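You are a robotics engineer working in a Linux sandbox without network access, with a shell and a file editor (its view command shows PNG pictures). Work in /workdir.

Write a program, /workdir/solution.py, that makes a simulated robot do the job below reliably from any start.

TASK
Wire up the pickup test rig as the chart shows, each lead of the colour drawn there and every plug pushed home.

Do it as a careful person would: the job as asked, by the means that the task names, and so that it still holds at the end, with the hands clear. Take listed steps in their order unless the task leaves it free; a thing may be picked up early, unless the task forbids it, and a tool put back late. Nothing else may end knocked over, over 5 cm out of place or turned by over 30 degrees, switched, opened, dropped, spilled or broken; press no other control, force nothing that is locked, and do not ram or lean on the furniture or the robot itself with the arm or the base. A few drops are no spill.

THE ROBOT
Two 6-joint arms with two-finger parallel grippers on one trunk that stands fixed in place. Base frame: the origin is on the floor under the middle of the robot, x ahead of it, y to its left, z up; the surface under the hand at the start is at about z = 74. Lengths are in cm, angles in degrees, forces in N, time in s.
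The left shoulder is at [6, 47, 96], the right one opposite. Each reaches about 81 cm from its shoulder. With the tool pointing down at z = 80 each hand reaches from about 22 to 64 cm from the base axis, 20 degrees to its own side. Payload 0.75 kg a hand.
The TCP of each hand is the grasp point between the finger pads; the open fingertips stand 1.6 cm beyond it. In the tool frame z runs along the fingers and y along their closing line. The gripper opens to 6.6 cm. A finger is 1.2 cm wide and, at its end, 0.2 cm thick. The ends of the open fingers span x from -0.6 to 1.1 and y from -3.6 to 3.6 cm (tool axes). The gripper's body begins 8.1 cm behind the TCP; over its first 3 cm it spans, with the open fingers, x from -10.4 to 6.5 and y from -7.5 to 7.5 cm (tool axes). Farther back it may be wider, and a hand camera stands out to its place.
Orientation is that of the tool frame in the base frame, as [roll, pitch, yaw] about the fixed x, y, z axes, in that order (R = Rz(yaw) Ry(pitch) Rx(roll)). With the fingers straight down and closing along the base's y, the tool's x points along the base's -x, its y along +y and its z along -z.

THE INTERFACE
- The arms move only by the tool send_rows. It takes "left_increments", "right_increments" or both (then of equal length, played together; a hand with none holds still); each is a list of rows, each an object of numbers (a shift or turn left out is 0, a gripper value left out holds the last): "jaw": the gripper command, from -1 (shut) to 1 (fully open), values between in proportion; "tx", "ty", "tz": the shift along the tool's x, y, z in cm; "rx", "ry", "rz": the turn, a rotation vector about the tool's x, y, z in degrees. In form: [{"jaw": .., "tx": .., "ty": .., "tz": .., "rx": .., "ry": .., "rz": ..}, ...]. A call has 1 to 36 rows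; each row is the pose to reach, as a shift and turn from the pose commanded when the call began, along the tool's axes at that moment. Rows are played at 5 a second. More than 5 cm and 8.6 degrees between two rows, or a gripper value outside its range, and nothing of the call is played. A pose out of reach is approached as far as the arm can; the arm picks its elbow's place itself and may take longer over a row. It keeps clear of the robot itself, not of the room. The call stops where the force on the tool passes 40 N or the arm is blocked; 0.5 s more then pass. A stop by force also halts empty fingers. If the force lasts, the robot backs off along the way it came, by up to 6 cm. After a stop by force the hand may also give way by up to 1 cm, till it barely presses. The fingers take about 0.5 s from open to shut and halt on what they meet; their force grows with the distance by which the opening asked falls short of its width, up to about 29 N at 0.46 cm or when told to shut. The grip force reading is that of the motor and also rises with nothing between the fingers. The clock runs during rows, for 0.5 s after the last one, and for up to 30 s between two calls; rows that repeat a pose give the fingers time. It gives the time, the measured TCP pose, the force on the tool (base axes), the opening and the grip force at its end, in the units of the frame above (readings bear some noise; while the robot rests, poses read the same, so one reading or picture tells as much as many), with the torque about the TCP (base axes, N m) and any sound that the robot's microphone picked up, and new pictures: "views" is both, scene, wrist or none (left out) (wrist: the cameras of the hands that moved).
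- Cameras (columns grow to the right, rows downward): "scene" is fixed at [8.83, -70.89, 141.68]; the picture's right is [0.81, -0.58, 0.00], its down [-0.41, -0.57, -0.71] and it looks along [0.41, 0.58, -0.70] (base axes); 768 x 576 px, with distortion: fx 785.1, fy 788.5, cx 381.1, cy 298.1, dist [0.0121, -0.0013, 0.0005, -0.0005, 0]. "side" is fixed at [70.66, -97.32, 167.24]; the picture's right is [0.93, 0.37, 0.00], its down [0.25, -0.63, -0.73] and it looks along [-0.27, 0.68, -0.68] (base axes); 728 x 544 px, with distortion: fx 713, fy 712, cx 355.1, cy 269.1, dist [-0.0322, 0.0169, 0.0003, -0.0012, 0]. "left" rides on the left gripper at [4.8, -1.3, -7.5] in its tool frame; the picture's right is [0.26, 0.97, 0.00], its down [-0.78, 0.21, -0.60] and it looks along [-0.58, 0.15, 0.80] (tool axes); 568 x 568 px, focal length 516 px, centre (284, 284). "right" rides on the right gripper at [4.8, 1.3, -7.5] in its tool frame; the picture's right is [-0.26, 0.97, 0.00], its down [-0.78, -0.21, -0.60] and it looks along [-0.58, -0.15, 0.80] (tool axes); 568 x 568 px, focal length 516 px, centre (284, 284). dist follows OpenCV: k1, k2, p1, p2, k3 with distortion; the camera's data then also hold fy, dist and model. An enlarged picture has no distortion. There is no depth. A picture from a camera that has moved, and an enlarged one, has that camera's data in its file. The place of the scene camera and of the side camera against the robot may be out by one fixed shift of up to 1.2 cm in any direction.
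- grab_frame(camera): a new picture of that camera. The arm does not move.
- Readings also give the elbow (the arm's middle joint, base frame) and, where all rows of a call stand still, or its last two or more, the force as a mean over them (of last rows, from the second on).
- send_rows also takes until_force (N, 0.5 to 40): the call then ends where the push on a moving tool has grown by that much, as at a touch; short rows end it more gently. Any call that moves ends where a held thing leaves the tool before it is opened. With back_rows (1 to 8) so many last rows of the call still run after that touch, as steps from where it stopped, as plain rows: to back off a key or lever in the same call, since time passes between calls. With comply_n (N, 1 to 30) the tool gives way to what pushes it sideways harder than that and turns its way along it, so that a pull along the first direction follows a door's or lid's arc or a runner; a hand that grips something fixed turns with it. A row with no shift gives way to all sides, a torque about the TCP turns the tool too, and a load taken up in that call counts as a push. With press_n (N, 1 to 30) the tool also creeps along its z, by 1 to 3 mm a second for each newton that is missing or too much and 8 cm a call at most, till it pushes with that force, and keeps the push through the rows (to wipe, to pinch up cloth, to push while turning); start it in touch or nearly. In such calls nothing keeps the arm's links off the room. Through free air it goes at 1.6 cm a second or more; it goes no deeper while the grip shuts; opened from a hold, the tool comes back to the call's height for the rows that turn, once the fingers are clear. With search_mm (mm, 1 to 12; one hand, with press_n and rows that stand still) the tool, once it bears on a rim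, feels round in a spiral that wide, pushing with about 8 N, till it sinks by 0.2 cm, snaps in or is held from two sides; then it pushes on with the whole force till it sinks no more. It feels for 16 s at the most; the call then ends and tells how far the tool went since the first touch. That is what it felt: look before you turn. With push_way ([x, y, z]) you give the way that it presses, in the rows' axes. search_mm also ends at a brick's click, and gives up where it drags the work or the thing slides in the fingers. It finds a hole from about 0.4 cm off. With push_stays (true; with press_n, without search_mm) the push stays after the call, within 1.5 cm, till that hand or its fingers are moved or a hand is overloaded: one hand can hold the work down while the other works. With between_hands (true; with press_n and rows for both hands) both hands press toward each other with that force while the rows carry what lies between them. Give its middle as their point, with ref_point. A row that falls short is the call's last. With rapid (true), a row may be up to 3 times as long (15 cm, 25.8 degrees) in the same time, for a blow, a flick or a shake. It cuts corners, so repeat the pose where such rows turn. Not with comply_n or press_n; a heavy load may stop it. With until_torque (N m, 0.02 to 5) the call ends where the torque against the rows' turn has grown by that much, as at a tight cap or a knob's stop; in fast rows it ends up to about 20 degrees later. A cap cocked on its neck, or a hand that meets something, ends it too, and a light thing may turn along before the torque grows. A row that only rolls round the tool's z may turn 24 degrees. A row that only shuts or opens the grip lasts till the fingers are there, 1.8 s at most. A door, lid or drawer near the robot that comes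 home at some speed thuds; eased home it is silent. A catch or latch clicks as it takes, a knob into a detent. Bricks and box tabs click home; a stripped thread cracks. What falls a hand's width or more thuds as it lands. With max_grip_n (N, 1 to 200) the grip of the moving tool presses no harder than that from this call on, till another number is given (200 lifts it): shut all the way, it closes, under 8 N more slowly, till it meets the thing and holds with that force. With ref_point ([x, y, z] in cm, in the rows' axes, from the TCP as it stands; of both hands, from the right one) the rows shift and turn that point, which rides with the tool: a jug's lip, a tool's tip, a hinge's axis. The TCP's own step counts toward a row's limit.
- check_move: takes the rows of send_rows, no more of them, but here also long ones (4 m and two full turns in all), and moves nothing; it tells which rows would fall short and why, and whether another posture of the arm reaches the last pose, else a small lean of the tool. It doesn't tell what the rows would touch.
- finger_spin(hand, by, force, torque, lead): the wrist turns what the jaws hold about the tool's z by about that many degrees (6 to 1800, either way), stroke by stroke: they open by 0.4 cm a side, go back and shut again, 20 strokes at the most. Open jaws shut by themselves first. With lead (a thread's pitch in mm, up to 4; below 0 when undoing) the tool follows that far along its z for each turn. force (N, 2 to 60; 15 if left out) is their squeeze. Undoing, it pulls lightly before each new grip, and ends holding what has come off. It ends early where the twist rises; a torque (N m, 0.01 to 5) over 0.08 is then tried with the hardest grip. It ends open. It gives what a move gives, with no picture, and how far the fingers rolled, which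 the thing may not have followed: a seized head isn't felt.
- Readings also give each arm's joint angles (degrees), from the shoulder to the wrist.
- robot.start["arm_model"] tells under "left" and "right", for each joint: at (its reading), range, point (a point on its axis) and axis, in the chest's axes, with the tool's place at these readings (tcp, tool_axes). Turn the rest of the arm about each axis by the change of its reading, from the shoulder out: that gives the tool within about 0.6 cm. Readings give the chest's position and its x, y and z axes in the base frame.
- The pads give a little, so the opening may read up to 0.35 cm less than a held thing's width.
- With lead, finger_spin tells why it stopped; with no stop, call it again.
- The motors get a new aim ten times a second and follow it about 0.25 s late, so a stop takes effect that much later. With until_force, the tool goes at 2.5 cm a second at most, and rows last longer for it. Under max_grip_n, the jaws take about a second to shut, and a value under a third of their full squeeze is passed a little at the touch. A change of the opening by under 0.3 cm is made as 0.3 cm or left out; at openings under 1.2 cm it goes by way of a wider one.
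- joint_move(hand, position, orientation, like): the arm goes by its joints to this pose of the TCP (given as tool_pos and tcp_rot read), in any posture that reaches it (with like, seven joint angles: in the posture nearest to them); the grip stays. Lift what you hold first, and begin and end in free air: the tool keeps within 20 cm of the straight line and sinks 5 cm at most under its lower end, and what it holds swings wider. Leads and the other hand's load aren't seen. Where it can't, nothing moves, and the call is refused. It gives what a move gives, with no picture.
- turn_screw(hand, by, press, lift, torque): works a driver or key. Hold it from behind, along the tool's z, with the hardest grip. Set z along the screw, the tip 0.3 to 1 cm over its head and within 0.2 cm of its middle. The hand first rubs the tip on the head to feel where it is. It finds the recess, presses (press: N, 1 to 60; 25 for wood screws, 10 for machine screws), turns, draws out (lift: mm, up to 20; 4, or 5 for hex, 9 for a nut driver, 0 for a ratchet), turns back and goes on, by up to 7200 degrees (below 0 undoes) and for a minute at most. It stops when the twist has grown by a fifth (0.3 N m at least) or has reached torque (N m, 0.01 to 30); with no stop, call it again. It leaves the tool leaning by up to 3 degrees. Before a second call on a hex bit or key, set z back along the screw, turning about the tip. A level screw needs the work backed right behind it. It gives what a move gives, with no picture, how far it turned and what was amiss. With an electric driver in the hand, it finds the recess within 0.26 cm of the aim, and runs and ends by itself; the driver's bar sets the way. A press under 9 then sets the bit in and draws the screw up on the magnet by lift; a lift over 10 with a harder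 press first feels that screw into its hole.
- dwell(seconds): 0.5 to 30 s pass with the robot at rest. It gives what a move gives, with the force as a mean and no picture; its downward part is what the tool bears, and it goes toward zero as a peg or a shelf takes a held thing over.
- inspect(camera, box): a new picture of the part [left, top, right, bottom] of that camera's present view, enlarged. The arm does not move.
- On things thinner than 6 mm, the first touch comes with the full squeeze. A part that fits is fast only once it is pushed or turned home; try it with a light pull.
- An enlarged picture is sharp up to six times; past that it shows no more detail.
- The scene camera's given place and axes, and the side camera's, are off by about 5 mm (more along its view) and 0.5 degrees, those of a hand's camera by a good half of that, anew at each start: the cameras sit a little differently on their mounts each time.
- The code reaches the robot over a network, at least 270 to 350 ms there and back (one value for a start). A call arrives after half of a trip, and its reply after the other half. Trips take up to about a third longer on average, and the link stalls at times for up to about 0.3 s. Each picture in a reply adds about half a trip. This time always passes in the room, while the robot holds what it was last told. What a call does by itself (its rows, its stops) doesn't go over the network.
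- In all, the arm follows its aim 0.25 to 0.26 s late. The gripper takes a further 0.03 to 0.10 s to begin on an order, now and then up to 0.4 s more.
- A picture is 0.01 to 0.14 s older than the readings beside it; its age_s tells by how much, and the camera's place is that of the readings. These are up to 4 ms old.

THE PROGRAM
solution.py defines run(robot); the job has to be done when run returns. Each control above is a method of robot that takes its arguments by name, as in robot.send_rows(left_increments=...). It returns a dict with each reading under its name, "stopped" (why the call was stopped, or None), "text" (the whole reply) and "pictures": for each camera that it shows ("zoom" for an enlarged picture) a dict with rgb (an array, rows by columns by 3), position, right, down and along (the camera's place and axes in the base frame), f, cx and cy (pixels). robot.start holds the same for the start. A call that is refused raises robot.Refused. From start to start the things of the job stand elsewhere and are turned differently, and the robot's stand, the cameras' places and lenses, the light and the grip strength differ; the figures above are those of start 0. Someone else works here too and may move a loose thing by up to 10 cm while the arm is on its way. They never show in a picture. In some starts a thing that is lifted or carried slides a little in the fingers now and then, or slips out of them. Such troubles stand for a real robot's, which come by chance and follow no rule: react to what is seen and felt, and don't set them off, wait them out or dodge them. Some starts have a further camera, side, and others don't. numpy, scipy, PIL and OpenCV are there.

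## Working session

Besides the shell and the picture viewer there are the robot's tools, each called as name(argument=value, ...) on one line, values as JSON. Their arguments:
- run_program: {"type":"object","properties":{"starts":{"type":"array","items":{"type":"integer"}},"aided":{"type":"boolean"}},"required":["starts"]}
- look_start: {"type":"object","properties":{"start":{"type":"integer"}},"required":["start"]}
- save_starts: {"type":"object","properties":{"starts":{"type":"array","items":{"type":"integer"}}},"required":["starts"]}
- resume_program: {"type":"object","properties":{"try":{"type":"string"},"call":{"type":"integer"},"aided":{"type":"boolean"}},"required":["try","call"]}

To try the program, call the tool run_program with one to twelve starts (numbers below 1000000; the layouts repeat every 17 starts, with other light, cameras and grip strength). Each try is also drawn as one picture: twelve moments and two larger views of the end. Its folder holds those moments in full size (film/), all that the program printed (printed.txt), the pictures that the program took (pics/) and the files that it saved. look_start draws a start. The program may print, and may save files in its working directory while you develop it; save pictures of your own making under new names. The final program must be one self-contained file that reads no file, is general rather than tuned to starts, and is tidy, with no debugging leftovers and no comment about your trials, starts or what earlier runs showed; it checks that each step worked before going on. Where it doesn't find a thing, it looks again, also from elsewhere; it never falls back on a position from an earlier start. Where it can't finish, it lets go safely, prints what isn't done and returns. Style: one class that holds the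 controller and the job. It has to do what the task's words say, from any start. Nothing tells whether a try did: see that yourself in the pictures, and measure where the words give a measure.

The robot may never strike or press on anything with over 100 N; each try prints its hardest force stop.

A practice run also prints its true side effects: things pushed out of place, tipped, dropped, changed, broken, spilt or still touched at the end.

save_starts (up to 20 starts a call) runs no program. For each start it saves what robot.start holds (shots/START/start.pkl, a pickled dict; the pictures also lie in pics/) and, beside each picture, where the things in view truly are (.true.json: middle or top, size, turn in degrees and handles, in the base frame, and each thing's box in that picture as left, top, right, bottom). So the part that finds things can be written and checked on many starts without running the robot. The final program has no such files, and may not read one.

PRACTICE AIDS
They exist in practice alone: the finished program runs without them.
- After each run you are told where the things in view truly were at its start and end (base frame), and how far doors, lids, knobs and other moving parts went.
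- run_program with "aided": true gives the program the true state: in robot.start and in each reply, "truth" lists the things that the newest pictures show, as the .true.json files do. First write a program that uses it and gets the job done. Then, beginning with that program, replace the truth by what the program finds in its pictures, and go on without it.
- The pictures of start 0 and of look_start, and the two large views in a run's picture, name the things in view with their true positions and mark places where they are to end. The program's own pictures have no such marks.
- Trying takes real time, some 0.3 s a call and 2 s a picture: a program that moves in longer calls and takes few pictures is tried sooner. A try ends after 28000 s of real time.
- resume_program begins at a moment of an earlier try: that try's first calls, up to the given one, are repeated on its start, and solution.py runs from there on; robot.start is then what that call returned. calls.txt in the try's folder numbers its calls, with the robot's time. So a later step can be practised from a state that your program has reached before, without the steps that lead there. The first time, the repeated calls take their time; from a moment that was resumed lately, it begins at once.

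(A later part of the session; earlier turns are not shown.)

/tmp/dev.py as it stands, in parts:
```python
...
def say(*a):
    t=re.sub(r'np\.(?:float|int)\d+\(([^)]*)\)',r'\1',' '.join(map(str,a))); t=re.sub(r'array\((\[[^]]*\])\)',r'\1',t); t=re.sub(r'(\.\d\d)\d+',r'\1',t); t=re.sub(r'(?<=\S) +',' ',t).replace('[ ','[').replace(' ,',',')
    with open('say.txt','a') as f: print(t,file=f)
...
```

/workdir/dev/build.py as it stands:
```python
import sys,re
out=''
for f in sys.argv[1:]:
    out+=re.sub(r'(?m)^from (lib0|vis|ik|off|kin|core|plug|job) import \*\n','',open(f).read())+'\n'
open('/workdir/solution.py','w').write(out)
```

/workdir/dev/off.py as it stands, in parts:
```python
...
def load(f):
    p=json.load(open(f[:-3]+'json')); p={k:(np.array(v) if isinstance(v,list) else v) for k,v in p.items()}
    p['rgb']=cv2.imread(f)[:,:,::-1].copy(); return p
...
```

```bash
cd /workdir/src; cat b_vision.py; cat ../summ.py; cat build.py
```

```text
# ---------------------------------------------------------------- pictures

def make_view(picture):
    U, _, V = np.linalg.svd(np.array([picture['right'], picture['down'], picture['along']]).T)
    view = SimpleNamespace(rgb=picture['rgb'], T=pose(U @ V, picture['position']),
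                           f=np.array([picture['f'], picture.get('fy', picture['f'])], float),
                           c=np.array([picture['cx'], picture['cy']], float) - .5)
    if 'dist' in picture:
        K = np.array([[view.f[0], 0, view.c[0]], [0, view.f[1], view.c[1]], [0, 0, 1]])
        view.rgb = cv2.undistort(view.rgb, K, np.array(picture['dist'], float))
    return view


def project(view, points, T=None):
    T = view.T if T is None else T
    d = (np.asarray(points, float) - T[:3, 3]) @ T[:3, :3]
    return d[..., :2] / np.maximum(d[..., 2:], 1e-3) * view.f + view.c


def ray(view, uv):
    return unit(np.concatenate([(uv - view.c) / view.f, np.ones(uv.shape[:-1] + (1,))], -1) @ view.T[:3, :3].T)


def hit(view, uv, z):
    """Where the rays through these pixels meet the height z."""
    d = ray(view, uv)
    return view.T[:3, 3] + d * (z - view.T[2, 3]) / d[..., 2:]


def scale(view, points):
    """Pixels for a cm at about the distance of these points."""
    return view.f[0] / np.median(length(points - view.T[:3, 3]))


def sample(image, uv):
    """The image's values at a table of pixels; zero outside it."""
    parts = np.array_split(uv.astype(np.float32), len(uv) // 30000 + 1)
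    return np.dstack([np.concatenate([cv2.remap(np.ascontiguousarray(image[..., k:k + 4]), p, None, cv2.INTER_LINEAR)
                                      for p in parts]) for k in range(0, image.shape[2], 4)])


def top_view(view, centre, half, z, res):
    """The picture laid out flat at height z, res pixels to a cm; where it is valid; and each pixel's place."""
    spans = [c - h + np.arange(int(2 * h * res) + 1) / res for c, h in zip(centre, half)]
    places = np.stack(np.meshgrid(*spans, [z], indexing='ij'), -1)[:, :, 0]
    uv = project(view, places).astype(np.float32)
    valid = ((uv > 0) & (uv < np.array(view.rgb.shape[1::-1]) - 1)).all(-1)
    flat = cv2.remap(view.rgb, uv, None, cv2.INTER_LINEAR, borderMode=cv2.BORDER_REPLICATE)
    return flat.astype(np.float32), valid, places


def ring_mean(image, inner, outer, res):
    n = int(outer * res + 1)
    r = np.hypot(*np.mgrid[-n:n + 1, -n:n + 1])
    kernel = np.clip(outer * res - r + .5, 0, 1) * (np.clip(r - inner * res + .5, 0, 1) if inner else 1)
    return cv2.filter2D(image.astype(np.float32), -1, kernel / kernel.sum())


def rough_rig(view):
    """The rig's middle, from the green, purple and orange boxes in its front row."""
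    flat, valid, places = top_view(view, (45, 0), (35, 35), TOP, 4)
    r, g, b = np.moveaxis(cv2.GaussianBlur(flat, (0, 0), 1) + 4, 2, 0)
    boxes = {11: (g > 1.2 * r) & (g > 1.1 * b), 0: (b > 1.35 * g) & (r > 1.08 * g), -11: (r > 1.45 * g) & (g > 1.7 * b)}
    score = sum(np.roll(cv2.blur((mask & valid).astype(np.float32), (33, 25)), -4 * y, 1) for y, mask in boxes.items())
    return places.reshape(-1, 3)[cv2.GaussianBlur(score, (0, 0), 3).argmax(), :2] + [10.8, 0]


def empty_sockets(view, rig, res=16):
    """Dark holes in bright rings on top of the rig: column, row and clearness of each."""
    flat, valid, places = top_view(view, rig, (19, 22), TOP, res)
    grey = flat.min(2)
    ring, hole = ring_mean(grey, .38, .6, res), ring_mean(grey, 0, .2, res)
    uneven = np.sqrt(np.maximum(ring_mean(grey * grey, .38, .6, res) - ring * ring, 0))
    tint = ring_mean(flat.max(2) - grey, .38, .6, res)
    score = (ring - hole) / (uneven + .06 * ring + .15 * tint + 2) * (ring_mean(valid, .38, .6, res) > .99)
    r, found = int(.42 * res), []
    disc = np.hypot(*np.mgrid[-r:r + 1, -r:r + 1]) <= r
    for i, j in np.argwhere(((score == maximum_filter(score, res)) & (score > 1.6))[r:-r, r:-r]) + r:
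        patch, depth = np.s_[i - r:i + r + 1, j - r:j + r + 1], ring[i, j] - hole[i, j]
        weight = np.clip(ring[i, j] - .25 * depth - grey[patch], 0, .5 * depth) * disc
        found.append([*project(view, np.tensordot(weight, places[patch]) / weight.sum()), score[i, j]])
    return np.reshape(found, (-1, 3))


def match_sockets(view, sockets, spots, most_turn, slack=1.0):
    """Pairs sockets with spots by turning the camera; gives the indices of both."""
    distance = length(sockets - view.T[:3, 3])
    wanted, seen = unit(sockets - view.T[:3, 3]), ray(view, spots[:, :2])
    pairs = np.argwhere(wanted @ seen.T > np.cos(np.radians(most_turn)))
    best, match = 0, np.zeros((2, 0), int)
    for k, (i, j) in enumerate(pairs):
        for m, n in pairs[:k]:
            if i == m or j == n or abs(length(wanted[i] - wanted[m]) / length(seen[j] - seen[n]) - 1) > .1:
                continue
            U, _, V = np.linalg.svd(wanted[[i, m]].T @ seen[[j, n]])
            R = U @ np.diag([1, 1, np.linalg.det(U @ V)]) @ V
            angle = np.degrees(np.arccos(np.clip((np.trace(R) - 1) / 2, -1, 1)))
            miss = length(wanted[:, None] - seen @ R.T) * distance[:, None]
            good = np.nonzero(miss.min(1) < slack)[0]
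            nearest = miss.argmin(1)[good]
            score = (1 - .4 * miss[good, nearest] / slack) @ np.minimum(spots[nearest, 2], 4) - .1 * angle
            if angle < most_turn and score > best:
                best, match = score, (good, nearest)
    return match


def hole_pixel(view, socket, spread=.5, res=40):
    """Where the socket's hole is seen at close range; where it is expected, if it is hidden."""
    flat, valid, places = top_view(view, socket, (2, 2), socket[2], res)
    grey = cv2.GaussianBlur(np.log(flat.min(2) + 4), (0, 0), 2.5)
    ring = [np.roll(grey, np.round(19 * heading(a)[:2]).astype(int), (0, 1)) for a in range(0, 360, 30)]
    off = length(project(view, places) - project(view, socket)) / scale(view, socket)
    rough = (np.sort(ring, 0)[2:8].mean(0) - ring_mean(grey, 0, .19, res)) * valid * np.exp(-.5 * (off / spread) ** 2)
    near = length(places - places.reshape(-1, 3)[rough.argmax()]) < .25
    fine = (ring_mean(grey, .36, .56, res) - ring_mean(grey, 0, .2, res)) * valid * near
    return project(view, places.reshape(-1, 3)[fine.argmax()] if fine.max() > .5 else socket)


def log_colour(view, blur):
    return np.log(cv2.GaussianBlur(view.rgb.astype(np.float32), (0, 0), blur) + 4)


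def wood_colour(views):
    """The table's log colour, against which a camera's colours are judged."""
    L = np.log(np.reshape([view.rgb for view in views], (-1, 3)) + 4.)
    red, blue = L[:, 0] - L[:, 1], L[:, 2] - L[:, 1]
    wood = (red > .02) & (red < .35) & (blue < -.12) & (blue > -.75) & (L[:, 1] > np.log(85))
    return np.median(L[wood], 0) if wood.sum() > 50 else np.log([175., 150, 105])


def ramp(x, start, end):
    return np.clip((x - start) / (end - start), 0, 1)


def paint(L, colour):
    """How much log colours, less that of the wood, look like a lead's colour, from 0 to 1."""
    light, red, blue = L[..., 1], L[..., 0] - L[..., 1], L[..., 2] - L[..., 1]
    if colour == 'red':
        return ramp(red, .25, .6) * ramp(blue, -.45, -.18)
    if colour == 'yellow':
        return ramp(blue, -.2, -.5) * ramp(abs(red), .36, .24)
    if colour == 'green':
        return ramp(red, -.3, -.6) * ramp(blue, .55, .3)
    if colour == 'blue':
        return ramp(blue, .47, .66) * ramp(red, -.24, -.42)
    neutral = ramp(abs(red + .15), .4, .25) * ramp(blue, .85, .65)
    return ramp(light, -.2, -.5) * neutral * np.maximum(ramp(blue, .12, .25), ramp(light, -1, -1.4))


def layers(view, colour, blur, gloss=0, past_fingers=True):
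    """For each pixel: three log colours, its paint with highlights up to gloss wide filled in, and whether it
    shows the room rather than a finger."""
    L = log_colour(view, blur) - view.wood
    shown = np.ones(L.shape[:2], np.uint8)
    if past_fingers:
        for finger in np.split(moved(view.tool, finger_points(view.width)), 2):
            cv2.fillConvexPoly(shown, cv2.convexHull(project(view, finger).astype(np.int32)), 0)
    painted = cv2.morphologyEx((paint(L, colour) * shown).astype(np.float32), cv2.MORPH_CLOSE,
                               cv2.getStructuringElement(cv2.MORPH_ELLIPSE, (int(gloss) | 1,) * 2))
    return np.dstack([L, painted, shown]).astype(np.float32)


def fingertip_shift(views):
    """Where the open fingertips are seen, from where the camera's place would put them (tool axes)."""
    view, image = views[0], np.median([log_colour(view, .8) for view in views], 0)
    T, points, outward = inverse(view.tool) @ view.T, [], []
    for side in (-1, 1):
        corners = np.array([(-.2, 0, 1.6), (.8, 0, 1.6), (.8, .12, 1.6), (1, .85, .6)]) + ACROSS * view.width / 2
        corners[:, 1] *= side
        uv = project(view, corners, T)
        for i in (0, 2):
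            normal = unit((uv[i + 1] - uv[i])[::-1] * [1, -1])
            points += list(between(corners[i:i + 2], np.linspace(.08, .92, 8), (0, 1)))
            outward += [normal * np.sign(normal @ (uv[i] - uv.mean(0)))] * 8
    shift = np.zeros(3)
    for half, step, band in (((.7, .5, .9), .06, 4), ((.22,) * 3, .03, 1.3), ((.075,) * 3, .01, 1.3)):
        shifts = grid(shift, half, step)
        uv, out = project(view, shifts[:, None] + points, T), band * np.array(outward)
        edge = (sample(image, uv + out) - sample(image, uv - out)).mean(2).clip(0)
        shift = shifts[np.log((edge / (edge + .5)).reshape(len(shifts), 4, -1).mean(2) + .05).mean(1).argmax()]
    return shift


# ---------------------------------------------------------------- plugs and cords
# A plug's pose is the middle of its body and its axis, which points toward the pin.

INSIDE = np.array([*product((-1, -.35, .35, 1), (-.4, 0, .4)), (-1.6, 0), (-2, 0), (-2.5, 0)]).T
FLAT = np.eye(3)[:2]
FLAT_AXES = np.array([heading(a) for a in range(0, 360, 15)])


def directions(spacing):
    """Unit vectors all round, about this many degrees apart."""
    return np.array([lean(azimuth, tilt)[:, 2] for tilt in np.arange(spacing / 2, 180, spacing) for azimuth
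                     in np.linspace(0, 360, int(360 / spacing * np.sin(np.radians(tilt))), endpoint=False)])


ALL_AXES, DIRECTIONS = np.array([axis for axis in directions(20) if slant_of(axis) < 140]), directions(7)


def outline(colour, close):
    """Points on a plug's outline, as columns: along, across, the radius of the rim that the point lies on,
    the way out (along, across), and the part of the outline that it belongs to."""
    pin, r, rows = PIN[colour], .275 if colour == 'red' else .175, []
    end = BODY + pin
    for s in (-1, 1):
        rows += [(BODY + pin * f, s * r, 0, 0, s, 4) for f in (.35, .55, .75)]
        if close:
            rows += [(a, s * .62, 0, 0, s, 0) for a in np.linspace(-1.1, 1.1, 6)]
            rows += [(BODY + .04, s * b, .6, 1, 0, 1) for b in (.06, .24, .34)]
            rows += [(-BODY, s * b, .64, -1, 0, 2) for b in (.44, .5)]
            rows += [(a, s * b, 0, 0, s, 3) for a, b in ((-1.6, .36), (-1.9, .325), (-2.2, .29))]
            rows += [(end, s * r * .2, r * .5, 1, 0, 5), (end - .08, s * r * .7, 0, .45, s * .9, 5)]
        else:
            rows += [(a, s * .63, 0, 0, s, s > 0) for a in np.linspace(-1.1, 1.1, 6)]
            rows += [(BODY, s * b, .66, 1, 0, 2) for b in (.36, .48)] + [(-BODY, s * .48, .66, -1, 0, 3)]
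            rows += [(a, s * b, 0, 0, s, 3) for a, b in ((-1.7, .34), (-2.1, .29))]
            rows += [(end, s * r * .3, r * .6, 1, 0, 4)]
    return np.array(rows).T


def plug_pixels(view, T, middles, axes, shape, band):
    """For plugs at these poses: the pixels just inside the outline, those just outside it, and some on the body."""
    along, across, rim, out_along, out_across, _ = shape
    eye = T[:3, 3] - middles
    side = unit(np.cross(axes, eye))
    frame = np.stack([axes, side, np.cross(side, axes)], 1)
    facing = np.sign((eye * axes).sum(1)[:, None] - along)
    bulge = -out_along * facing * np.sqrt(np.maximum(rim ** 2 - across ** 2, 0))

    def pixels(*place):
        return project(view, middles[:, None] + np.stack(np.broadcast_arrays(*place), -1) @ frame, T)

    return (pixels(along - band * out_along, across - band * out_across, bulge),
            pixels(along + band * out_along, across + band * out_across, bulge), pixels(*INSIDE, 0))


def likeness(views, images, colour, middles, axes, band):
    """How well plugs at these poses fit the pictures, from 0 to 1."""
    shape = outline(colour, False)
    parts = np.eye(5)[shape[5].astype(int)]
    fill = fill_count = edge = edge_count = 0
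    for view, image in zip(views, images):
        inner, outer, body = (sample(image, uv) for uv in plug_pixels(view, view.T, middles, axes, shape, band))
        fill, fill_count = fill + (body[..., 3] * body[..., 4]).sum(1), fill_count + body[..., 4].sum(1)
        shown, step = inner[..., 4] * outer[..., 4], length((inner - outer)[..., :3])
        edge, edge_count = edge + (shown * step / (step + .3)) @ parts, edge_count + shown @ parts
    return fill / (fill_count + 1) * np.exp(np.log((edge + .1) / (edge_count + .5)).mean(1))


def polish(score, middle, axis, moves, size, halvings):
    """Pattern search for the best pose; a move is a shift and a change of the axis."""
    steps = np.array(list(product((0, -1, 1), repeat=len(moves)))) @ moves
    for _ in range(40):
        middles, axes = middle + size * steps[:, :3], unit(axis + size * steps[:, 3:])
        scores = score(middles, axes)
        best = scores.argmax()
        middle, axis = middles[best], axes[best]
        if best == 0:
            size, halvings = size / 2, halvings - 1
            if not halvings:
                break
    return SimpleNamespace(middle=middle, axis=axis, score=scores[best])


def find_plugs(views, colour, points, axes, least, shifts=np.eye(3)):
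    """The plugs of a colour near these points and axes, best first. The first axis is always tried. A plug may leave
    its point by these shifts only; one that can't rise lies flat."""
    scales = [scale(view, points) for view in views]
    images = [layers(view, colour, max(.05 * s, .7), .8 * s) for view, s in zip(views, scales)]
    looks = np.array([sample(cv2.GaussianBlur(image[..., 3:], (0, 0), .2 * s), project(view, points)[:, None])[:, 0]
                      for view, image, s in zip(views, images, scales)])
    shown = looks[..., 1] > .9
    points = points[((looks[..., 0] * shown).sum(0) > .6 * shown.sum(0)) & (shown.sum(0) > (len(shifts) == 3))]
    if not len(points):
        return []
    scores = np.array([likeness(views, images, colour, points, np.tile(axis, (len(points), 1)), .22) for axis in axes])

    def refined(point, axis):
        turns = square_to(axis) if np.any(shifts @ UP) else np.cross(UP, axis)[None]
        moves = np.block([[shifts, 0 * shifts], [0 * turns, .6 * turns]])
        return polish(partial(likeness, views, images, colour, band=.1), point, axis, moves, .12, 4)

    found = []
    for _ in range(8):
        if scores.max() < .7 * least:
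            break
        near = length(points - points[scores.max(0).argmax()]) < .8
        starts = {0, *np.argsort(-scores[:, near].max(1))[:3]}
        plug = max((refined(points[(scores[k] * near).argmax()], axes[k]) for k in starts), key=lambda fit: fit.score)
        scores[:, near | (length(points - plug.middle) < 1.1)] = 0
        found.append(plug)
    found.sort(key=lambda plug: -plug.score)
    return [plug for k, plug in enumerate(found)
            if plug.score > least and all(length(plug.middle - better.middle) > .9 for better in found[:k])]


def held_plug(views, colour, guess):
    """The pose, in the tool frame, of the plug between the fingers. Only edges that stay put in all views count."""
    view, shape = views[0], outline(colour, True)
    T, askew = inverse(view.tool) @ view.T, np.cross(ACROSS, guess.axis)
    images = [layers(other, colour, 1.1, 35, False)[..., :4] for other in views]
    part = shape[5].astype(int)
    parts, band = np.eye(6)[part] / np.bincount(part), np.array([.08, .05, .14, .07, .04, .045])[part]
    along_pin = (BODY + PIN[colour] - np.arange(.07, .6, .075))[:, None]

    def score(middles, axes):
        inner, outer, body = plug_pixels(view, T, middles, axes, shape, band)
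        pin = project(view, middles[:, None] + along_pin * axes[:, None], T)
        step = np.exp(np.mean([np.log(.03 + length((sample(i, inner) - sample(i, outer))[..., :3])) for i in images], 0))
        fill = np.mean([sample(i, body)[..., 3].mean(1) for i in images], 0)
        broken = np.mean([length(np.diff(sample(i, pin)[..., :3], axis=1)).max(1) for i in images], 0)
        odd = .5 * np.minimum(broken, .6) + .02 * np.log1p((axes @ askew / .07) ** 2) + .02 * (axes[:, 1] / .03) ** 2
        return np.sqrt(fill) * np.exp(np.log((step / (step + .4)) @ parts).mean(1) - odd)

    middles = guess.middle + grid((0, 0, 0), (1.21, .21, 0), .06) @ [guess.axis, ACROSS, askew]
    axes = [turn(ACROSS * angle) @ guess.axis for angle in range(-30, 31, 3)]
    scores = np.array([score(middles, np.tile(axis, (len(middles), 1))) for axis in axes])
    fits = []
    for k in np.argsort(-scores.max(1))[:3]:
        shifts, turns = np.array([axes[k], ACROSS]), np.array([np.cross(ACROSS, axes[k]) * .8, ACROSS * .3])
        moves = np.block([[shifts, 0 * shifts], [0 * turns, turns]])
        fits.append(polish(score, middles[scores[k].argmax()], axes[k], moves, .03, 3))
    return max(fits, key=lambda fit: fit.score)


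def plug_shift(before, after, plug):
    """By how many pixels the rear end of a held plug has moved up or down between two views."""
    place = tuple(project(before, moved(before.tool, plug.middle - plug.axis * BODY)))
    template, window = (cv2.getRectSubPix(log_colour(view, 1), size, place)
                        for view, size in ((before, (44, 28)), (after, (64, 88))))
    return abs(cv2.matchTemplate(window, template, cv2.TM_CCOEFF_NORMED).max(1).argmax() - 30)


def cord_likeness(view, image, lines, halves):
    """How clearly a cord runs along each line of points, with its edges within one of these distances."""
    side = unit(np.cross(lines[:, -1:] - lines[:, :1], lines - view.T[:3, 3]))
    middle = sample(image, project(view, lines))
    step = np.max([np.min([length((sample(image, project(view, lines + side * half * way)) - middle)[..., :3])
                           for way in (-1, 1)], 0) for half in halves], 0)
    return (middle[..., 3] * step / (step + .3)).mean(1)


def follow_cord(views, colour, plug, stride=1.3):
    """Points on the cord, a stride apart, from the sleeve of a hanging plug on."""
    images = [layers(view, colour, .8, 5) for view in views]
    paths, scores = plug.middle - plug.axis * np.array([[[2.6 - stride], [2.6]]]), np.zeros(1)
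    for _ in range(5):
        straight = unit(paths[:, -1] - paths[:, -2]) @ DIRECTIONS.T
        old, new = np.nonzero(straight > .6)
        lines = paths[old, -1:] + DIRECTIONS[new, None] * np.linspace(.25, 1, 4)[:, None] * stride
        fit = np.prod([cord_likeness(view, image, lines, [.33]) + .2 for view, image in zip(views, images)], 0)
        scores = scores[old] + np.log(fit) + 1.5 * straight[old, new] + .3 * DIRECTIONS[new, 2]
        best = np.argsort(-scores)[:40]
        paths, scores = np.concatenate([paths[old[best]], lines[best, -1:]], 1), scores[best]
    return paths[0, 1:]


def cord_in_fingers(view, colour):
    """How clearly a cord or a plug's sleeve of this colour runs out of the shut fingers on the camera's side."""
    lines = moved(view.tool, [[(x, y + slope * (x - .6), z + .35 * x) for x in np.linspace(1.4, 2.8, 10)] for y, z, slope
                              in product(np.arange(-.3, .31, .1), (-.5, .3, 1.1), np.arange(-.6, .61, .05))])
    return cord_likeness(view, layers(view, colour, 1.5, 0, False), lines, (.36, .55, .85)).max()

import sys,glob,re
for d in sorted(glob.glob('/workdir/runs/'+sys.argv[1]+('_start*' if '_' not in sys.argv[1] else '')),key=lambda d:int(d.split('start')[1])):
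    out=d.split('start')[1]+':'
    for l in open(d+'/say.txt'):
        if l.startswith('=='): out+=' |'+re.search('yellow|blue|green|black|red',l).group(0)[:3]
        elif l.startswith('SABOTAGE'): out+=' SAB'+l.split()[1]
        elif l.startswith('FAIL') and 'on purpose' not in l: out+=' ['+re.sub(r'^the ','',l[5:].split(' call')[0])[:34]+' @'+re.search(r'call (\d+) \[',l).group(1)+']'
        elif 'sleeve' in l: out+=' sl'
        elif 'NO ENTRY' in l or 'SHALLOW' in l: out+=' '+l.strip()
        elif l.startswith('  pinch') and float(re.search(r'kink ([\d.]+)',l).group(1))>0: out+=' k'+re.search(r'kink ([\d.]+)',l).group(1)[:3]
        elif l.startswith(('home','check','CAPPED')): out+=' '+l.strip()
    print(out)
import sys,re
src=''.join(open('/workdir/src/'+f).read() for f in ('a_base.py','b_vision.py','c_class.py'))
if sys.argv[1]=='final': src=re.sub(r'(?m)^.*#dev\n','',src)
else: src+=open('/workdir/src/d_dev.py').read()+open('/workdir/src/'+sys.argv[1]).read()
open(sys.argv[2] if len(sys.argv)>2 else '/workdir/solution.py','w').write(src)
```

```bash
cd /workdir; python3 summ.py 043; grep -n "== " runs/043_start47/say.txt | tail -1; awk '/^== .*red/{f=1} f' runs/043_start47/say.txt | cut -c1-210
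```

```text
21: |yel |blu |gre |bla |bla |bla |red check 0 [] home 14 1691.8
35: |yel |blu |gre |bla |bla |bla SHALLOW [plug has turned in the fingers @465] k0.2 [plug has turned in the fingers @511] |red check 0 [] home 14 2030.7
38: |yel |blu SHALLOW |gre |bla |bla |bla |red check 0 [] home 14 1753.3
42: |yel |blu |gre |bla |bla |bla |red check 0 [] home 14 1657.7
43: |yel |blu |gre |bla |bla |bla |red check 0 [] home 14 1711.4
45: |yel |blu |gre |bla sl sl [plug does not snap into amp in @381] |bla |bla [right hand does not have the plug @552] sl |red check 0 [] home 14 2081.8
46: |yel |blu |gre |bla |bla SHALLOW sl sl |bla |red check 0 [] home 14 1928.0
47: |yel |blu |gre |bla |bla |bla |red [left hand does not have the plug @538] check 0 [] home 14 1782.0
48: |yel |blu |gre |bla sl sl [plug does not snap into amp in @378] sl sl [plug does not snap into amp in @458] |bla |bla |red check 0 [] home 14 2051.8
49: |yel |blu |gre |bla |bla SHALLOW SHALLOW SHALLOW [plug does not go into volume out @460] k0.5 [cord is caught @497] [no plug hangs there @517] [right hand does not reach that far @540] [no plug hangs there @554] CAPPED home 8 1657.0
50: |yel |blu |gre |bla |bla SHALLOW sl |bla |red check 0 [] home 14 1816.3
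55: |yel |blu |gre |bla |bla |bla |red check 0 [] home 14 1693.9
293:== namespace(colour='red', sockets=('battery', 'amp power'), side='left', worker='left', helper='right', carried=False, tried=[]) t 1449.3
== namespace(colour='red', sockets=('battery', 'amp power'), side='left', worker='left', helper='right', carried=False, tried=[]) t 1449.3
 step red [] [] None None call 489 t 1449.3
  table views [171, 172, 173]
  found [([45.6, 31.5, 74.6], [0.31, -0.95, 0. ], 0.62), ([41.84, 30.15, 74.6 ], [0.3, -0.95, 0. ], 0.61)]
  option -9.3 [45.6 31.5 74.6] left
  pick view 174 [([-0.03, -0.04, 0. ], 0.62)]
  pick view 175 [([0.03, 0., 0. ], 0.63)]
  closed 1.09 opening 3.4 at [0.39 0.22 -0.1 ] tilt 50.86
 step red [] [] plug None call 500 t 1492.5
  hanging [176, 177] [([0.61, 1.98, 1.72], [-0.08, 0.04, -1. ], 0.69)]
  hanging [178, 179] [([-0.03, -0.1, 0.04], [-0.1, 0.01, -1. ], 0.75)]
  pinch [44.44 5.04 108.18] kink 0.0 azimuth 70 [0.87 -0.33 6.41]
 step red [] [] plug cord call 510 t 1544.1
  approach battery -72.53 50.83
  carried [0.1 -0.2 0.13] [[0.7, 0.2, 2.5], [0.4, -1.0, 2.3]]
  in hand 184 [0.16 0.04 1.1 ] was [0.34 0. 1.24] tilt 50.01 50.86 0.60
  ref 185 stroke err [0.1 -0.05 -0.05] hole [0.09 -0.05 -0.05] seen [0. -0.06 0. ]
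  try [0. 0.] got [0.02 -0.05 -0.01]
  try [-0.04 -0. ] got [-0.15 0.03 -0.27]
   press 6.0 tilt 51.56 [0.01 -0.01 -0.4 ] F [-6.77 -2.72 10.4 ] 1.08
   shift 1 186
   press 11.0 tilt 53.56 [0.02 0.01 -0.56] F [-6.5 -2.62 16.3 ] 1.08
   TEXT ['heard: snap']
   press 13.0 tilt 56.56 [-0.03 -0.02 -0.94] F [-2.18 -0.61 13.7 ] 1.08
   press 13.0 tilt 56.56 [0.02 0.01 -0.98] F [-6.01 -2.08 20. ] 1.08
  corner 0.61
 step red ['battery'] [] None cord call 529 t 1591.7
  hanging [188, 189] [([0.8, -0.98, -0.14], [0.06, -0.03, -1. ], 0.75)]
  take -30 0.79 190
FAIL the left hand does not have the plug call 538 [0.79, 0.2]
  shot 7
 step red ['battery'] [] None cord call 544 t 1633.3
  hanging [193, 194] [([0.56, -0.51, 0.14], [0., 0.03, -1. ], 0.77)]
  take -30 1.03 195
  take 20 0.96 196
 step red ['battery'] [] plug None call 561 t 1679.3
  approach amp power -70.61 50.95
  carried [-0.22 0.03 -0.11] [[-0.5, -0.3, 2.2]]
  in hand 199 [0.33 0.05 1.17] was [0.2 0. 1.06] tilt 57.94 50.06 0.58
  in hand 202 [0.32 0.05 1.17] was [0.33 0.05 1.17] tilt 58.20 57.94 0.56
  ref 203 stroke err [0.09 -0.01 -0.29] hole [1.08 -0.07 -0.29] seen [0.08 0.04 0. ]
  try [0. 0.] got [0.21 0.06 -0.06]
  try [0. 0.] got [0.02 -0.09 -0.3 ]
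   press 6.0 tilt 59.76 [-0.01 -0.01 -0.47] F [-5.18 -1.68 13. ] 0.86
   shift 5 204
   press 11.0 tilt 61.76 [0.01 -0.03 -0.84] F [-1.23 -0.82 12.3 ] 0.86
   TEXT ['heard: snap']
   press 13.0 tilt 59.76 [0.07 -0.06 -1.07] F [-3.4 -1.94 17.5 ] 0.85
   press 13.0 tilt 59.76 [0.1 -0.06 -1.14] F [-5.08 -1.28 21.3 ] 0.84
  corner 0.28
  shot 8
  rig views [205, 206, 207, 208, 209, 210, 211, 212]
check 0 []
home 14 1782.0
```

```bash
cd /workdir; cat m.py; cat src/off.py; python3 - <<'E'
import pickle
for n in (186,187,188,190,191,192,193,195,196,197,203,204,205,206):
    v=pickle.load(open(f'runs/043_start47/views/{n:03d}.pkl','rb'))
    t=v['truth']
    print(n,v['call'],[(e.get('name'),e.get('centre')) for e in t if 'red' in str(e.get('name'))][:5])
E
ls runs/043_start47; python3 m.py 4 400 043_47 v188-196 s7 s8 
```

```text
import sys,cv2,glob,numpy as np
# usage: m.py cols size RUN s5 v115 ... [RUN2 ...]
cols,size=int(sys.argv[1]),int(sys.argv[2]); ims=[]
for a in sys.argv[3:]:
    if '_' in a: run=a.replace('_','_start'); continue
    r=a[1:].split('-')
    for n in range(int(r[0]),int(r[-1])+1):
        f=f"/workdir/runs/{run}/{'shots' if a[0]=='s' else 'views'}/{n:03d}.png"; im=cv2.imread(f)
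        if im is None: continue
        ims.append(cv2.putText(cv2.resize(im,(size,size),interpolation=cv2.INTER_AREA),f"{run.split('start')[1]}:{a[0]}{n}",(4,18),0,.6,(0,255,255),2))
while len(ims)%cols: ims.append(ims[0]*0)
cv2.imwrite('/workdir/view/a.png',np.vstack([np.hstack(ims[i:i+cols]) for i in range(0,len(ims),cols)]))
import sys,pickle,glob,subprocess
subprocess.run(['python3','/workdir/src/build.py','x_full.py','/tmp/dev.py']); exec(open('/tmp/dev.py').read())
say=lambda *a:print(*a)
def loadv(run,n):
    run=glob.glob('/workdir/runs/'+run)[0]; v=SimpleNamespace(**pickle.load(open(f'{run}/views/{n:03d}.pkl','rb'))); v.rgb=cv2.imread(f'{run}/views/{n:03d}.png')[:,:,::-1].copy(); return v
def savei(im,f='/workdir/view/a.png'): cv2.imwrite(f,np.clip(im,0,255).astype(np.uint8)[:,:,::-1])
186 522 [('red lead', [45.6, 12.6, 92.7]), ('red plug', [46.2, 15.9, 80.1]), ('red plug', [43.9, 7.5, 90.1])]
187 531 [('red lead', [42.8, 17.7, 92.3]), ('red plug', [46.1, 16.1, 79.5]), ('red plug', [39.6, 15.7, 91.1])]
188 532 [('red lead', [42.7, 17.8, 92.3]), ('red plug', [46.1, 16.1, 79.5]), ('red plug', [39.6, 15.8, 91.1])]
190 538 [('red lead', [43.6, 17.3, 92.6]), ('red plug', [46.1, 16.1, 79.5]), ('red plug', [40.4, 16.2, 91.1])]
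191 544 [('red lead', [42.7, 18.0, 92.4]), ('red plug', [46.0, 16.1, 79.7]), ('red plug', [39.7, 15.9, 91.0])]
192 546 [('red lead', [42.6, 18.0, 92.5]), ('red plug', [46.0, 16.1, 79.7]), ('red plug', [39.5, 16.1, 91.2])]
193 547 [('red lead', [42.6, 18.0, 92.5]), ('red plug', [46.0, 16.1, 79.7]), ('red plug', [39.5, 16.2, 91.3])]
195 553 [('red lead', [42.5, 15.8, 92.7]), ('red plug', [46.0, 16.1, 79.7]), ('red plug', [40.0, 16.4, 91.5])]
196 558 [('red lead', [42.8, 17.4, 92.8]), ('red plug', [46.0, 16.1, 79.7]), ('red plug', [39.0, 16.3, 91.4])]
197 563 [('red lead', [40.0, 18.5, 90.1]), ('red plug', [46.0, 16.1, 79.7]), ('red plug', [35.2, 17.9, 85.6])]
203 573 [('red lead', [39.8, 19.5, 86.8]), ('red plug', [46.0, 16.1, 79.7]), ('red plug', [35.9, 18.2, 80.4])]
204 576 [('red lead', [39.3, 18.4, 87.0]), ('red plug', [46.0, 16.1, 79.7]), ('red plug', [35.4, 17.0, 80.0])]
205 590 [('red lead', [39.0, 18.0, 86.8]), ('red plug', [46.0, 16.1, 79.7]), ('red plug', [35.3, 16.9, 79.5])]
206 591 [('red lead', [39.0, 18.0, 86.8]), ('red plug', [46.0, 16.1, 79.7]), ('red plug', [35.3, 16.9, 79.5])]
calls.txt
film
film.png
log.pkl
pics
printed.txt
say.txt
shots
solution.py
states
views
```

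View /workdir/view/a.png

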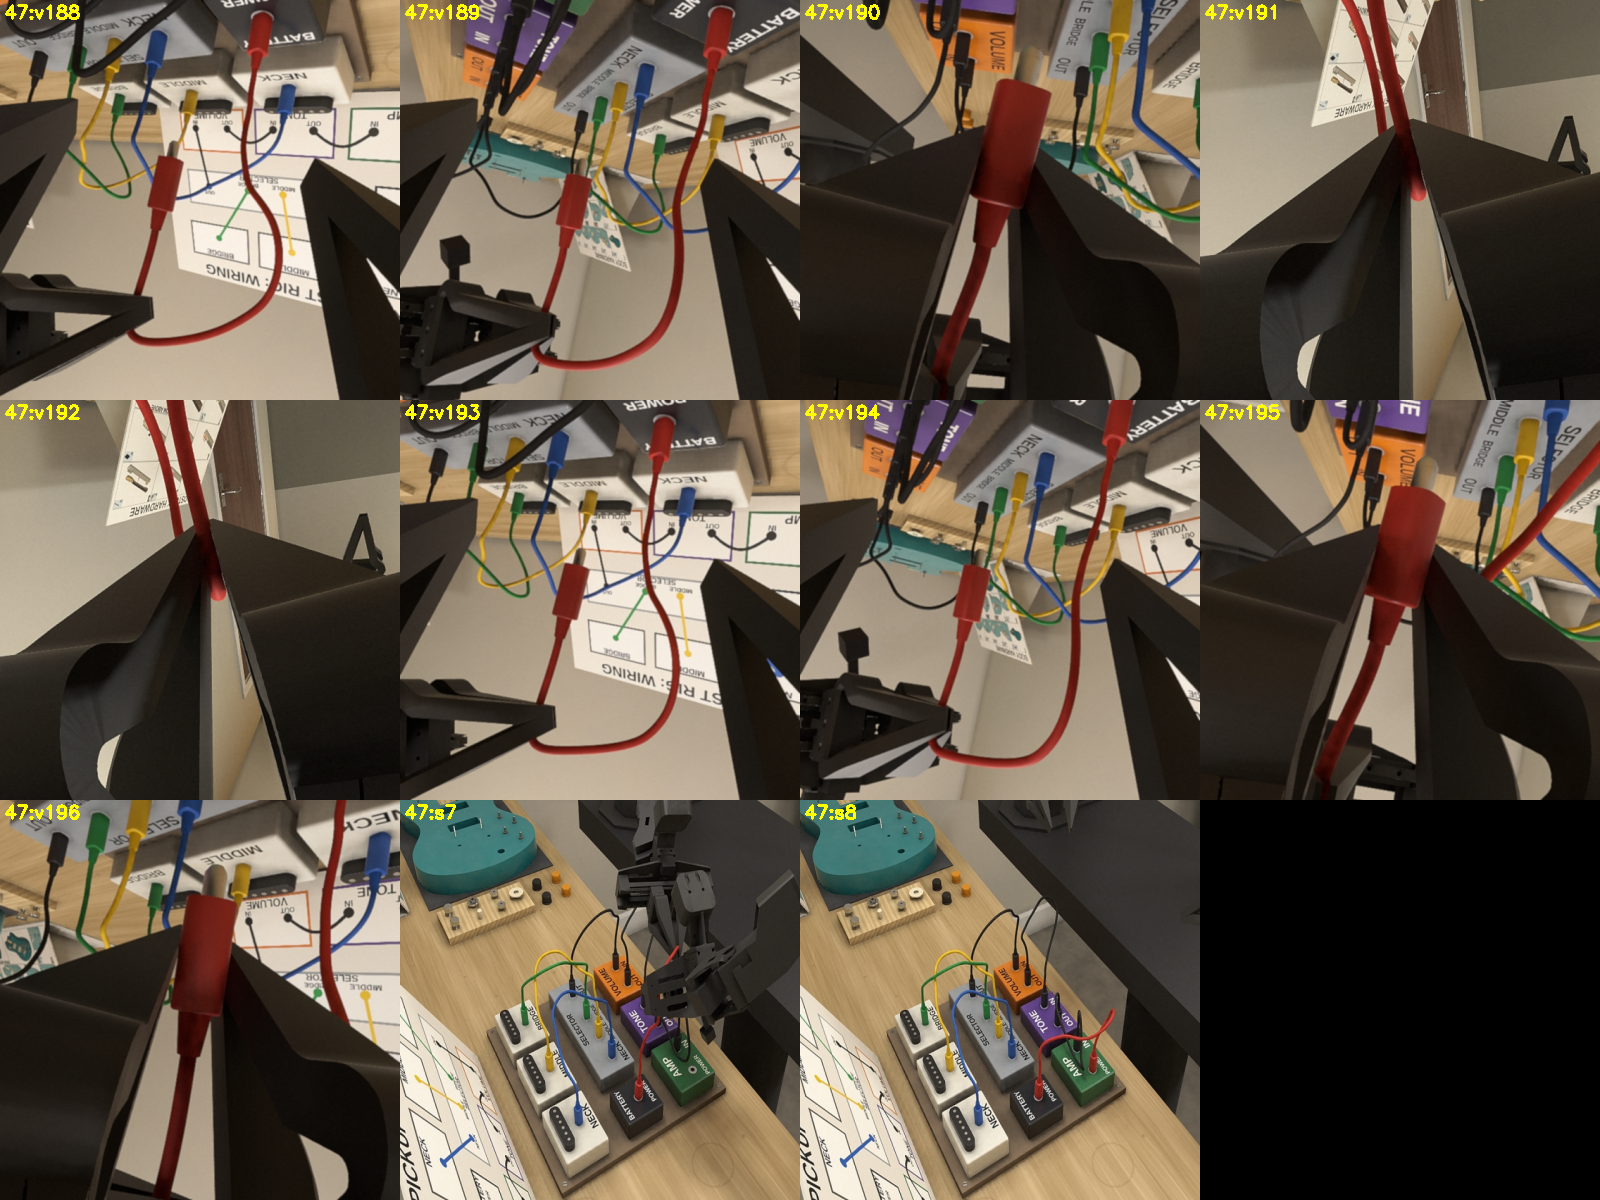

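```bash
cd /workdir; python3 - <<'E'
import pickle,re,glob,numpy as np
L=pickle.load(open('runs/043_start47/log.pkl','rb'))
for i in range(536,547):
    n,k,o=L[i]
    if 'time' in o: print(i,n,o['left_tool_pos'],o['left_contact_force'],o['left_gripper_width'],o['right_tool_pos'],o['right_contact_force'],[e['centre'] for e in o.get('truth',[]) if e['name']=='red plug'])
    else: print(i,n)
# depth errors
for run in ('042','043'):
  for d in sorted(glob.glob(f'runs/{run}_start*'),key=lambda d:int(d.split('start')[1])):
    out=d.split('start')[1]+':'; took=None
    for l in open(d+'/say.txt'):
        if l.startswith('  take'): took=l.split()[2]
        if l.startswith('  closed'): took=None
        if l.startswith('  ref') and took:
            h=re.search(r'hole \[([^]]*)\]',l).group(1).split(); out+=f' {float(h[0]):+.2f}({took})'; took=None
    print(out)
E
```

```text
536 send_rows [40.05, 15.71, 91.62] [-4.5, 2.4, 0.8] 3.59 [38.24, 16.18, 97.86] [-1.1, -0.6, 1.2] [[46.1, 16.1, 79.5], [39.7, 16.0, 91.0]]
537 send_rows [40.09, 15.59, 91.7] [-3.0, 1.5, 1.2] 0.79 [38.24, 16.18, 97.84] [-0.9, -1.3, 1.5] [[46.1, 16.1, 79.5], [40.3, 16.2, 91.1]]
538 grab_frame
539 inspect
540 send_rows [40.06, 15.55, 91.65] [-5.4, 1.8, 0.3] 2.98 [38.28, 16.17, 97.83] [0.4, -1.5, 0.3] [[46.1, 16.1, 79.5], [39.7, 16.0, 91.0]]
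541 send_rows [40.69, 20.36, 95.48] [4.4, -3.0, -1.7] 2.99 [38.3, 16.17, 97.83] [-0.4, -0.1, 0.5] [[46.0, 16.1, 79.7], [39.7, 15.9, 91.0]]
542 send_rows [40.93, 26.5, 106.55] [5.1, -0.4, 1.2] 2.99 [38.29, 16.18, 97.82] [-0.8, -0.5, 0.6] [[46.0, 16.1, 79.7], [39.7, 15.9, 91.0]]
543 send_rows [36.02, 62.04, 104.93] [-2.6, -1.3, -2.6] 2.99 [38.28, 16.19, 97.79] [-0.5, -0.7, -0.5] [[46.0, 16.1, 79.7], [39.7, 15.9, 91.0]]
544 grab_frame
545 send_rows [36.04, 62.05, 104.96] [-2.7, -1.6, -2.3] 2.99 [38.09, 16.35, 98.0] [-3.5, -4.4, 0.9] [[46.0, 16.1, 79.7], [39.5, 16.1, 91.2]]
546 grab_frame
4:
36:
38:
39:
40:
41:
43:
44:
45:
46:
21: +0.57(1.15) +0.42(1.1) +0.17(1.1) +0.58(1.15) +0.25(1.08) +0.29(1.2) +0.25(1.22)
35: +0.30(1.15) +0.21(1.15) +0.10(1.15) +0.27(1.1) +0.22(1.15) +0.17(1.15) +0.10(1.08) +0.15(1.15) +0.41(1.22)
38: +0.58(1.13) +0.35(1.13) +0.04(1.11) +0.62(1.15) +0.29(1.07) +0.21(1.13) +0.20(1.11)
42: +0.16(1.15) +0.27(1.16) +0.14(1.16) +0.11(1.09) +0.18(1.18) +0.13(1.18) +0.31(1.21)
43: +0.11(1.13) +0.30(1.11) +0.18(1.11) +0.13(1.09) +0.28(1.11) +0.18(1.18) +0.56(1.15)
45: +0.27(1.1) +0.14(1.13) +0.38(1.16) +0.01(1.13) +0.55(1.1) +1.34(1.04) +0.37(1.16)
46: +0.32(1.12) +0.00(1.12) +0.06(1.12) +0.14(1.22) +0.10(1.12) +0.07(1.12) +0.13(1.22)
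47: +0.48(1.12) +0.35(1.11) +0.12(1.12) +0.23(1.11) +0.16(1.11) +0.08(1.09) +1.08(0.96)
48: +0.12(1.1) +0.27(1.18) +0.36(1.22) +0.33(1.18) +0.36(1.22) +0.50(1.12) +0.31(1.12)
49: +0.17(1.11) +0.28(1.14) -0.28(1.14) +0.03(1.14) +0.22(1.11)
50: +0.20(1.18) +0.16(1.15) +0.12(1.12) +0.20(1.12) -0.07(1.15) -0.02(1.15) +0.37(1.25)
55: +0.79(1.08) +0.38(1.08) +0.31(1.12) +0.70(1.08) +0.03(1.12) +0.09(1.12) +0.01(1.12)
```

```bash
cd /workdir; python3 - <<'E'
import pickle,cv2,numpy as np
L=pickle.load(open('runs/043_start47/log.pkl','rb'))
for i in (530,536,540,541,542,560,580):
    n,k,o=L[i]
    print(i,[e for e in o.get('truth',[]) if e['name']=='red plug'][:1])
print(L[541][2]['text'][:1500])
ims=[]
for n,(x,y) in ((188,(370,45)),(193,(370,45)),(189,(450,45)),(194,(450,45))):
    im=cv2.imread(f'runs/043_start47/views/{n:03d}.png'); ims.append(cv2.resize(im[0:110,x-55:x+55],(400,400),interpolation=cv2.INTER_CUBIC))
cv2.imwrite('view/a.png',np.hstack(ims))
E
```

```text
530 [{'name': 'red plug', 'centre': [46.1, 16.1, 79.5], 'size': [1.2, 1.2, 4.6], 'yaw': 107.0, 'tilt': 2, 'foot_top_z': [77.2, 81.8]}]
536 [{'name': 'red plug', 'centre': [46.1, 16.1, 79.5], 'size': [1.2, 1.2, 4.6], 'yaw': 107.0, 'tilt': 2, 'foot_top_z': [77.2, 81.8]}]
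540 [{'name': 'red plug', 'centre': [46.1, 16.1, 79.5], 'size': [1.2, 1.2, 4.6], 'yaw': 107.0, 'tilt': 2, 'foot_top_z': [77.2, 81.8]}]
541 [{'name': 'red plug', 'centre': [46.0, 16.1, 79.7], 'size': [1.2, 1.2, 4.6], 'yaw': 104.0, 'tilt': 4, 'foot_top_z': [77.3, 82.0]}]
542 [{'name': 'red plug', 'centre': [46.0, 16.1, 79.7], 'size': [1.2, 1.2, 4.6], 'yaw': 104.0, 'tilt': 4, 'foot_top_z': [77.3, 82.0]}]
560 [{'name': 'red plug', 'centre': [46.0, 16.1, 79.7], 'size': [1.2, 1.2, 4.6], 'yaw': 104.0, 'tilt': 3, 'foot_top_z': [77.3, 82.0]}]
580 [{'name': 'red plug', 'centre': [46.0, 16.1, 79.7], 'size': [1.2, 1.2, 4.6], 'yaw': 104.0, 'tilt': 2, 'foot_top_z': [77.4, 82.0]}]
time: 1626.5
left_tool_pos: [40.69, 20.36, 95.48]
left_tcp_rot: [165.2, 49.3, 75.8]
left_contact_force: [4.4, -3.0, -1.7]
left_ft_torque: [-0.01, 0.0, -0.01]
left_gripper_width: 2.99
left_grip_force: 0.1
left_joint angles: [18.6, 8.4, 0.0, 115.5, 63.8, 52.4, -118.8]
left_elbow: [15.7, 43.71, 124.8]
right_tool_pos: [38.3, 16.17, 97.83]
right_tcp_rot: [-160.4, 70.3, -86.0]
right_contact_force: [-0.4, -0.1, 0.5]
right_ft_torque: [-0.02, 0.03, 0.02]
right_gripper_width: 0.2
right_grip_force: 30.1
right_joint angles: [59.2, 41.3, 0.0, 68.9, 94.9, 13.3, -106.5]
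right_elbow: [18.4, -26.09, 114.59]
left joints allow a turn about the tool's z of: [50.0, -290.0]
chest position: [0.01, 0.0, 95.99]
chest axes: [[1.0, 0.0, 0.0], [0.0, 1.0, 0.0], [0.0, 0.0, 1.0]]
```

View /workdir/view/a.png

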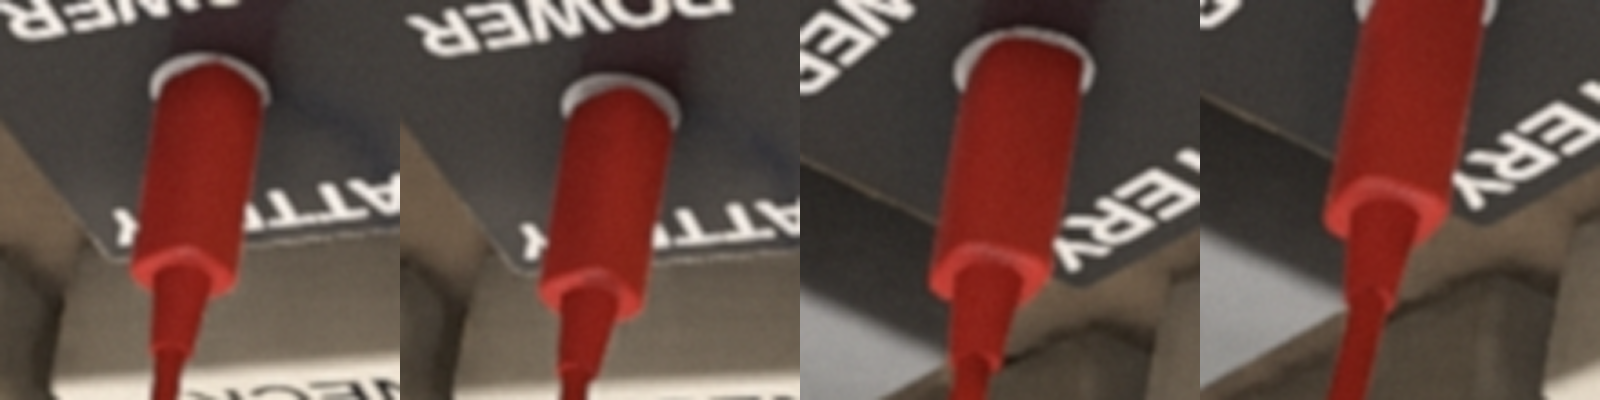

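```bash
cd /workdir; cat > /tmp/rise.py <<'E'
import pickle,glob,numpy as np,sys,re
for run in sys.argv[1:]:
  n=0
  for d in sorted(glob.glob(f'runs/{run}_start*'),key=lambda d:int(d.split('start')[1])):
    try: L=pickle.load(open(d+'/log.pkl','rb'))
    except Exception: continue
    seated={}; 
    for i,(nm,k,o) in enumerate(L):
        for e in o.get('truth',[]) or []:
            if not e['name'].endswith(' plug'): continue
            c=np.array(e['centre']); home=79.5 if 'red' in e['name'] else 79.3
            key=next((k for k in seated if k[0]==e['name'] and np.hypot(k[1]-c[0],k[2]-c[1])<.5 and c[2]<80.8),None)
            if key is None:
                if abs(c[2]-home)<.11 and e.get('tilt',0)<6: seated[(e['name'],c[0],c[1])]=[c[2],i,0]
            else:
                s=seated[key]
                if c[2]>home+.15 and s[2]==0: s[2]=i; print(d[5:],key,'seated',s[1],'rose',i,c[2],e.get('tilt'))
                s[0]=c[2]
    n+=len(seated)
    bad={k:v for k,v in seated.items() if v[0]>(79.65 if 'red' in k[0] else 79.45)}
    if bad: print('   END',d[5:],bad)
  print(run,'seated',n)
E
python3 /tmp/rise.py 036 037 038 039 040 041 042 043 2>&1 | cut -c1-200
```

```text
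036_start29 ('green plug', np.float64(51.1), np.float64(2.5)) seated 234 rose 337 79.5 3
   END 036_start29 {('green plug', np.float64(51.1), np.float64(2.5)): [np.float64(80.0), 234, 337]}
036_start37 ('black plug', np.float64(35.3), np.float64(16.0)) seated 303 rose 343 79.5 2
036 seated 119
037_start41 ('black plug', np.float64(40.3), np.float64(10.9)) seated 310 rose 411 79.5 1
037 seated 114
038 seated 23
039 seated 13
040 seated 32
041_start35 ('blue plug', np.float64(51.7), np.float64(9.5)) seated 139 rose 209 79.5 1
041_start38 ('red plug', np.float64(41.2), np.float64(15.9)) seated 524 rose 633 79.7 1
041 seated 117
042_start4 ('red plug', np.float64(41.1), np.float64(16.1)) seated 62 rose 81 79.7 2
042_start36 ('red plug', np.float64(51.2), np.float64(10.9)) seated 64 rose 81 79.7 2
042_start40 ('red plug', np.float64(46.2), np.float64(21.0)) seated 62 rose 80 79.7 2
042_start41 ('black plug', np.float64(40.3), np.float64(11.0)) seated 61 rose 81 79.5 1
042_start44 ('red plug', np.float64(46.1), np.float64(15.9)) seated 66 rose 83 79.7 2
042_start45 ('black plug', np.float64(40.3), np.float64(0.9)) seated 68 rose 86 79.6 1
042_start46 ('red plug', np.float64(51.2), np.float64(21.0)) seated 59 rose 77 79.7 1
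042 seated 9
043_start47 ('red plug', np.float64(46.1), np.float64(16.1)) seated 524 rose 541 79.7 4
   END 043_start47 {('red plug', np.float64(46.1), np.float64(16.1)): [np.float64(79.7), 524, 541]}
043 seated 118
```

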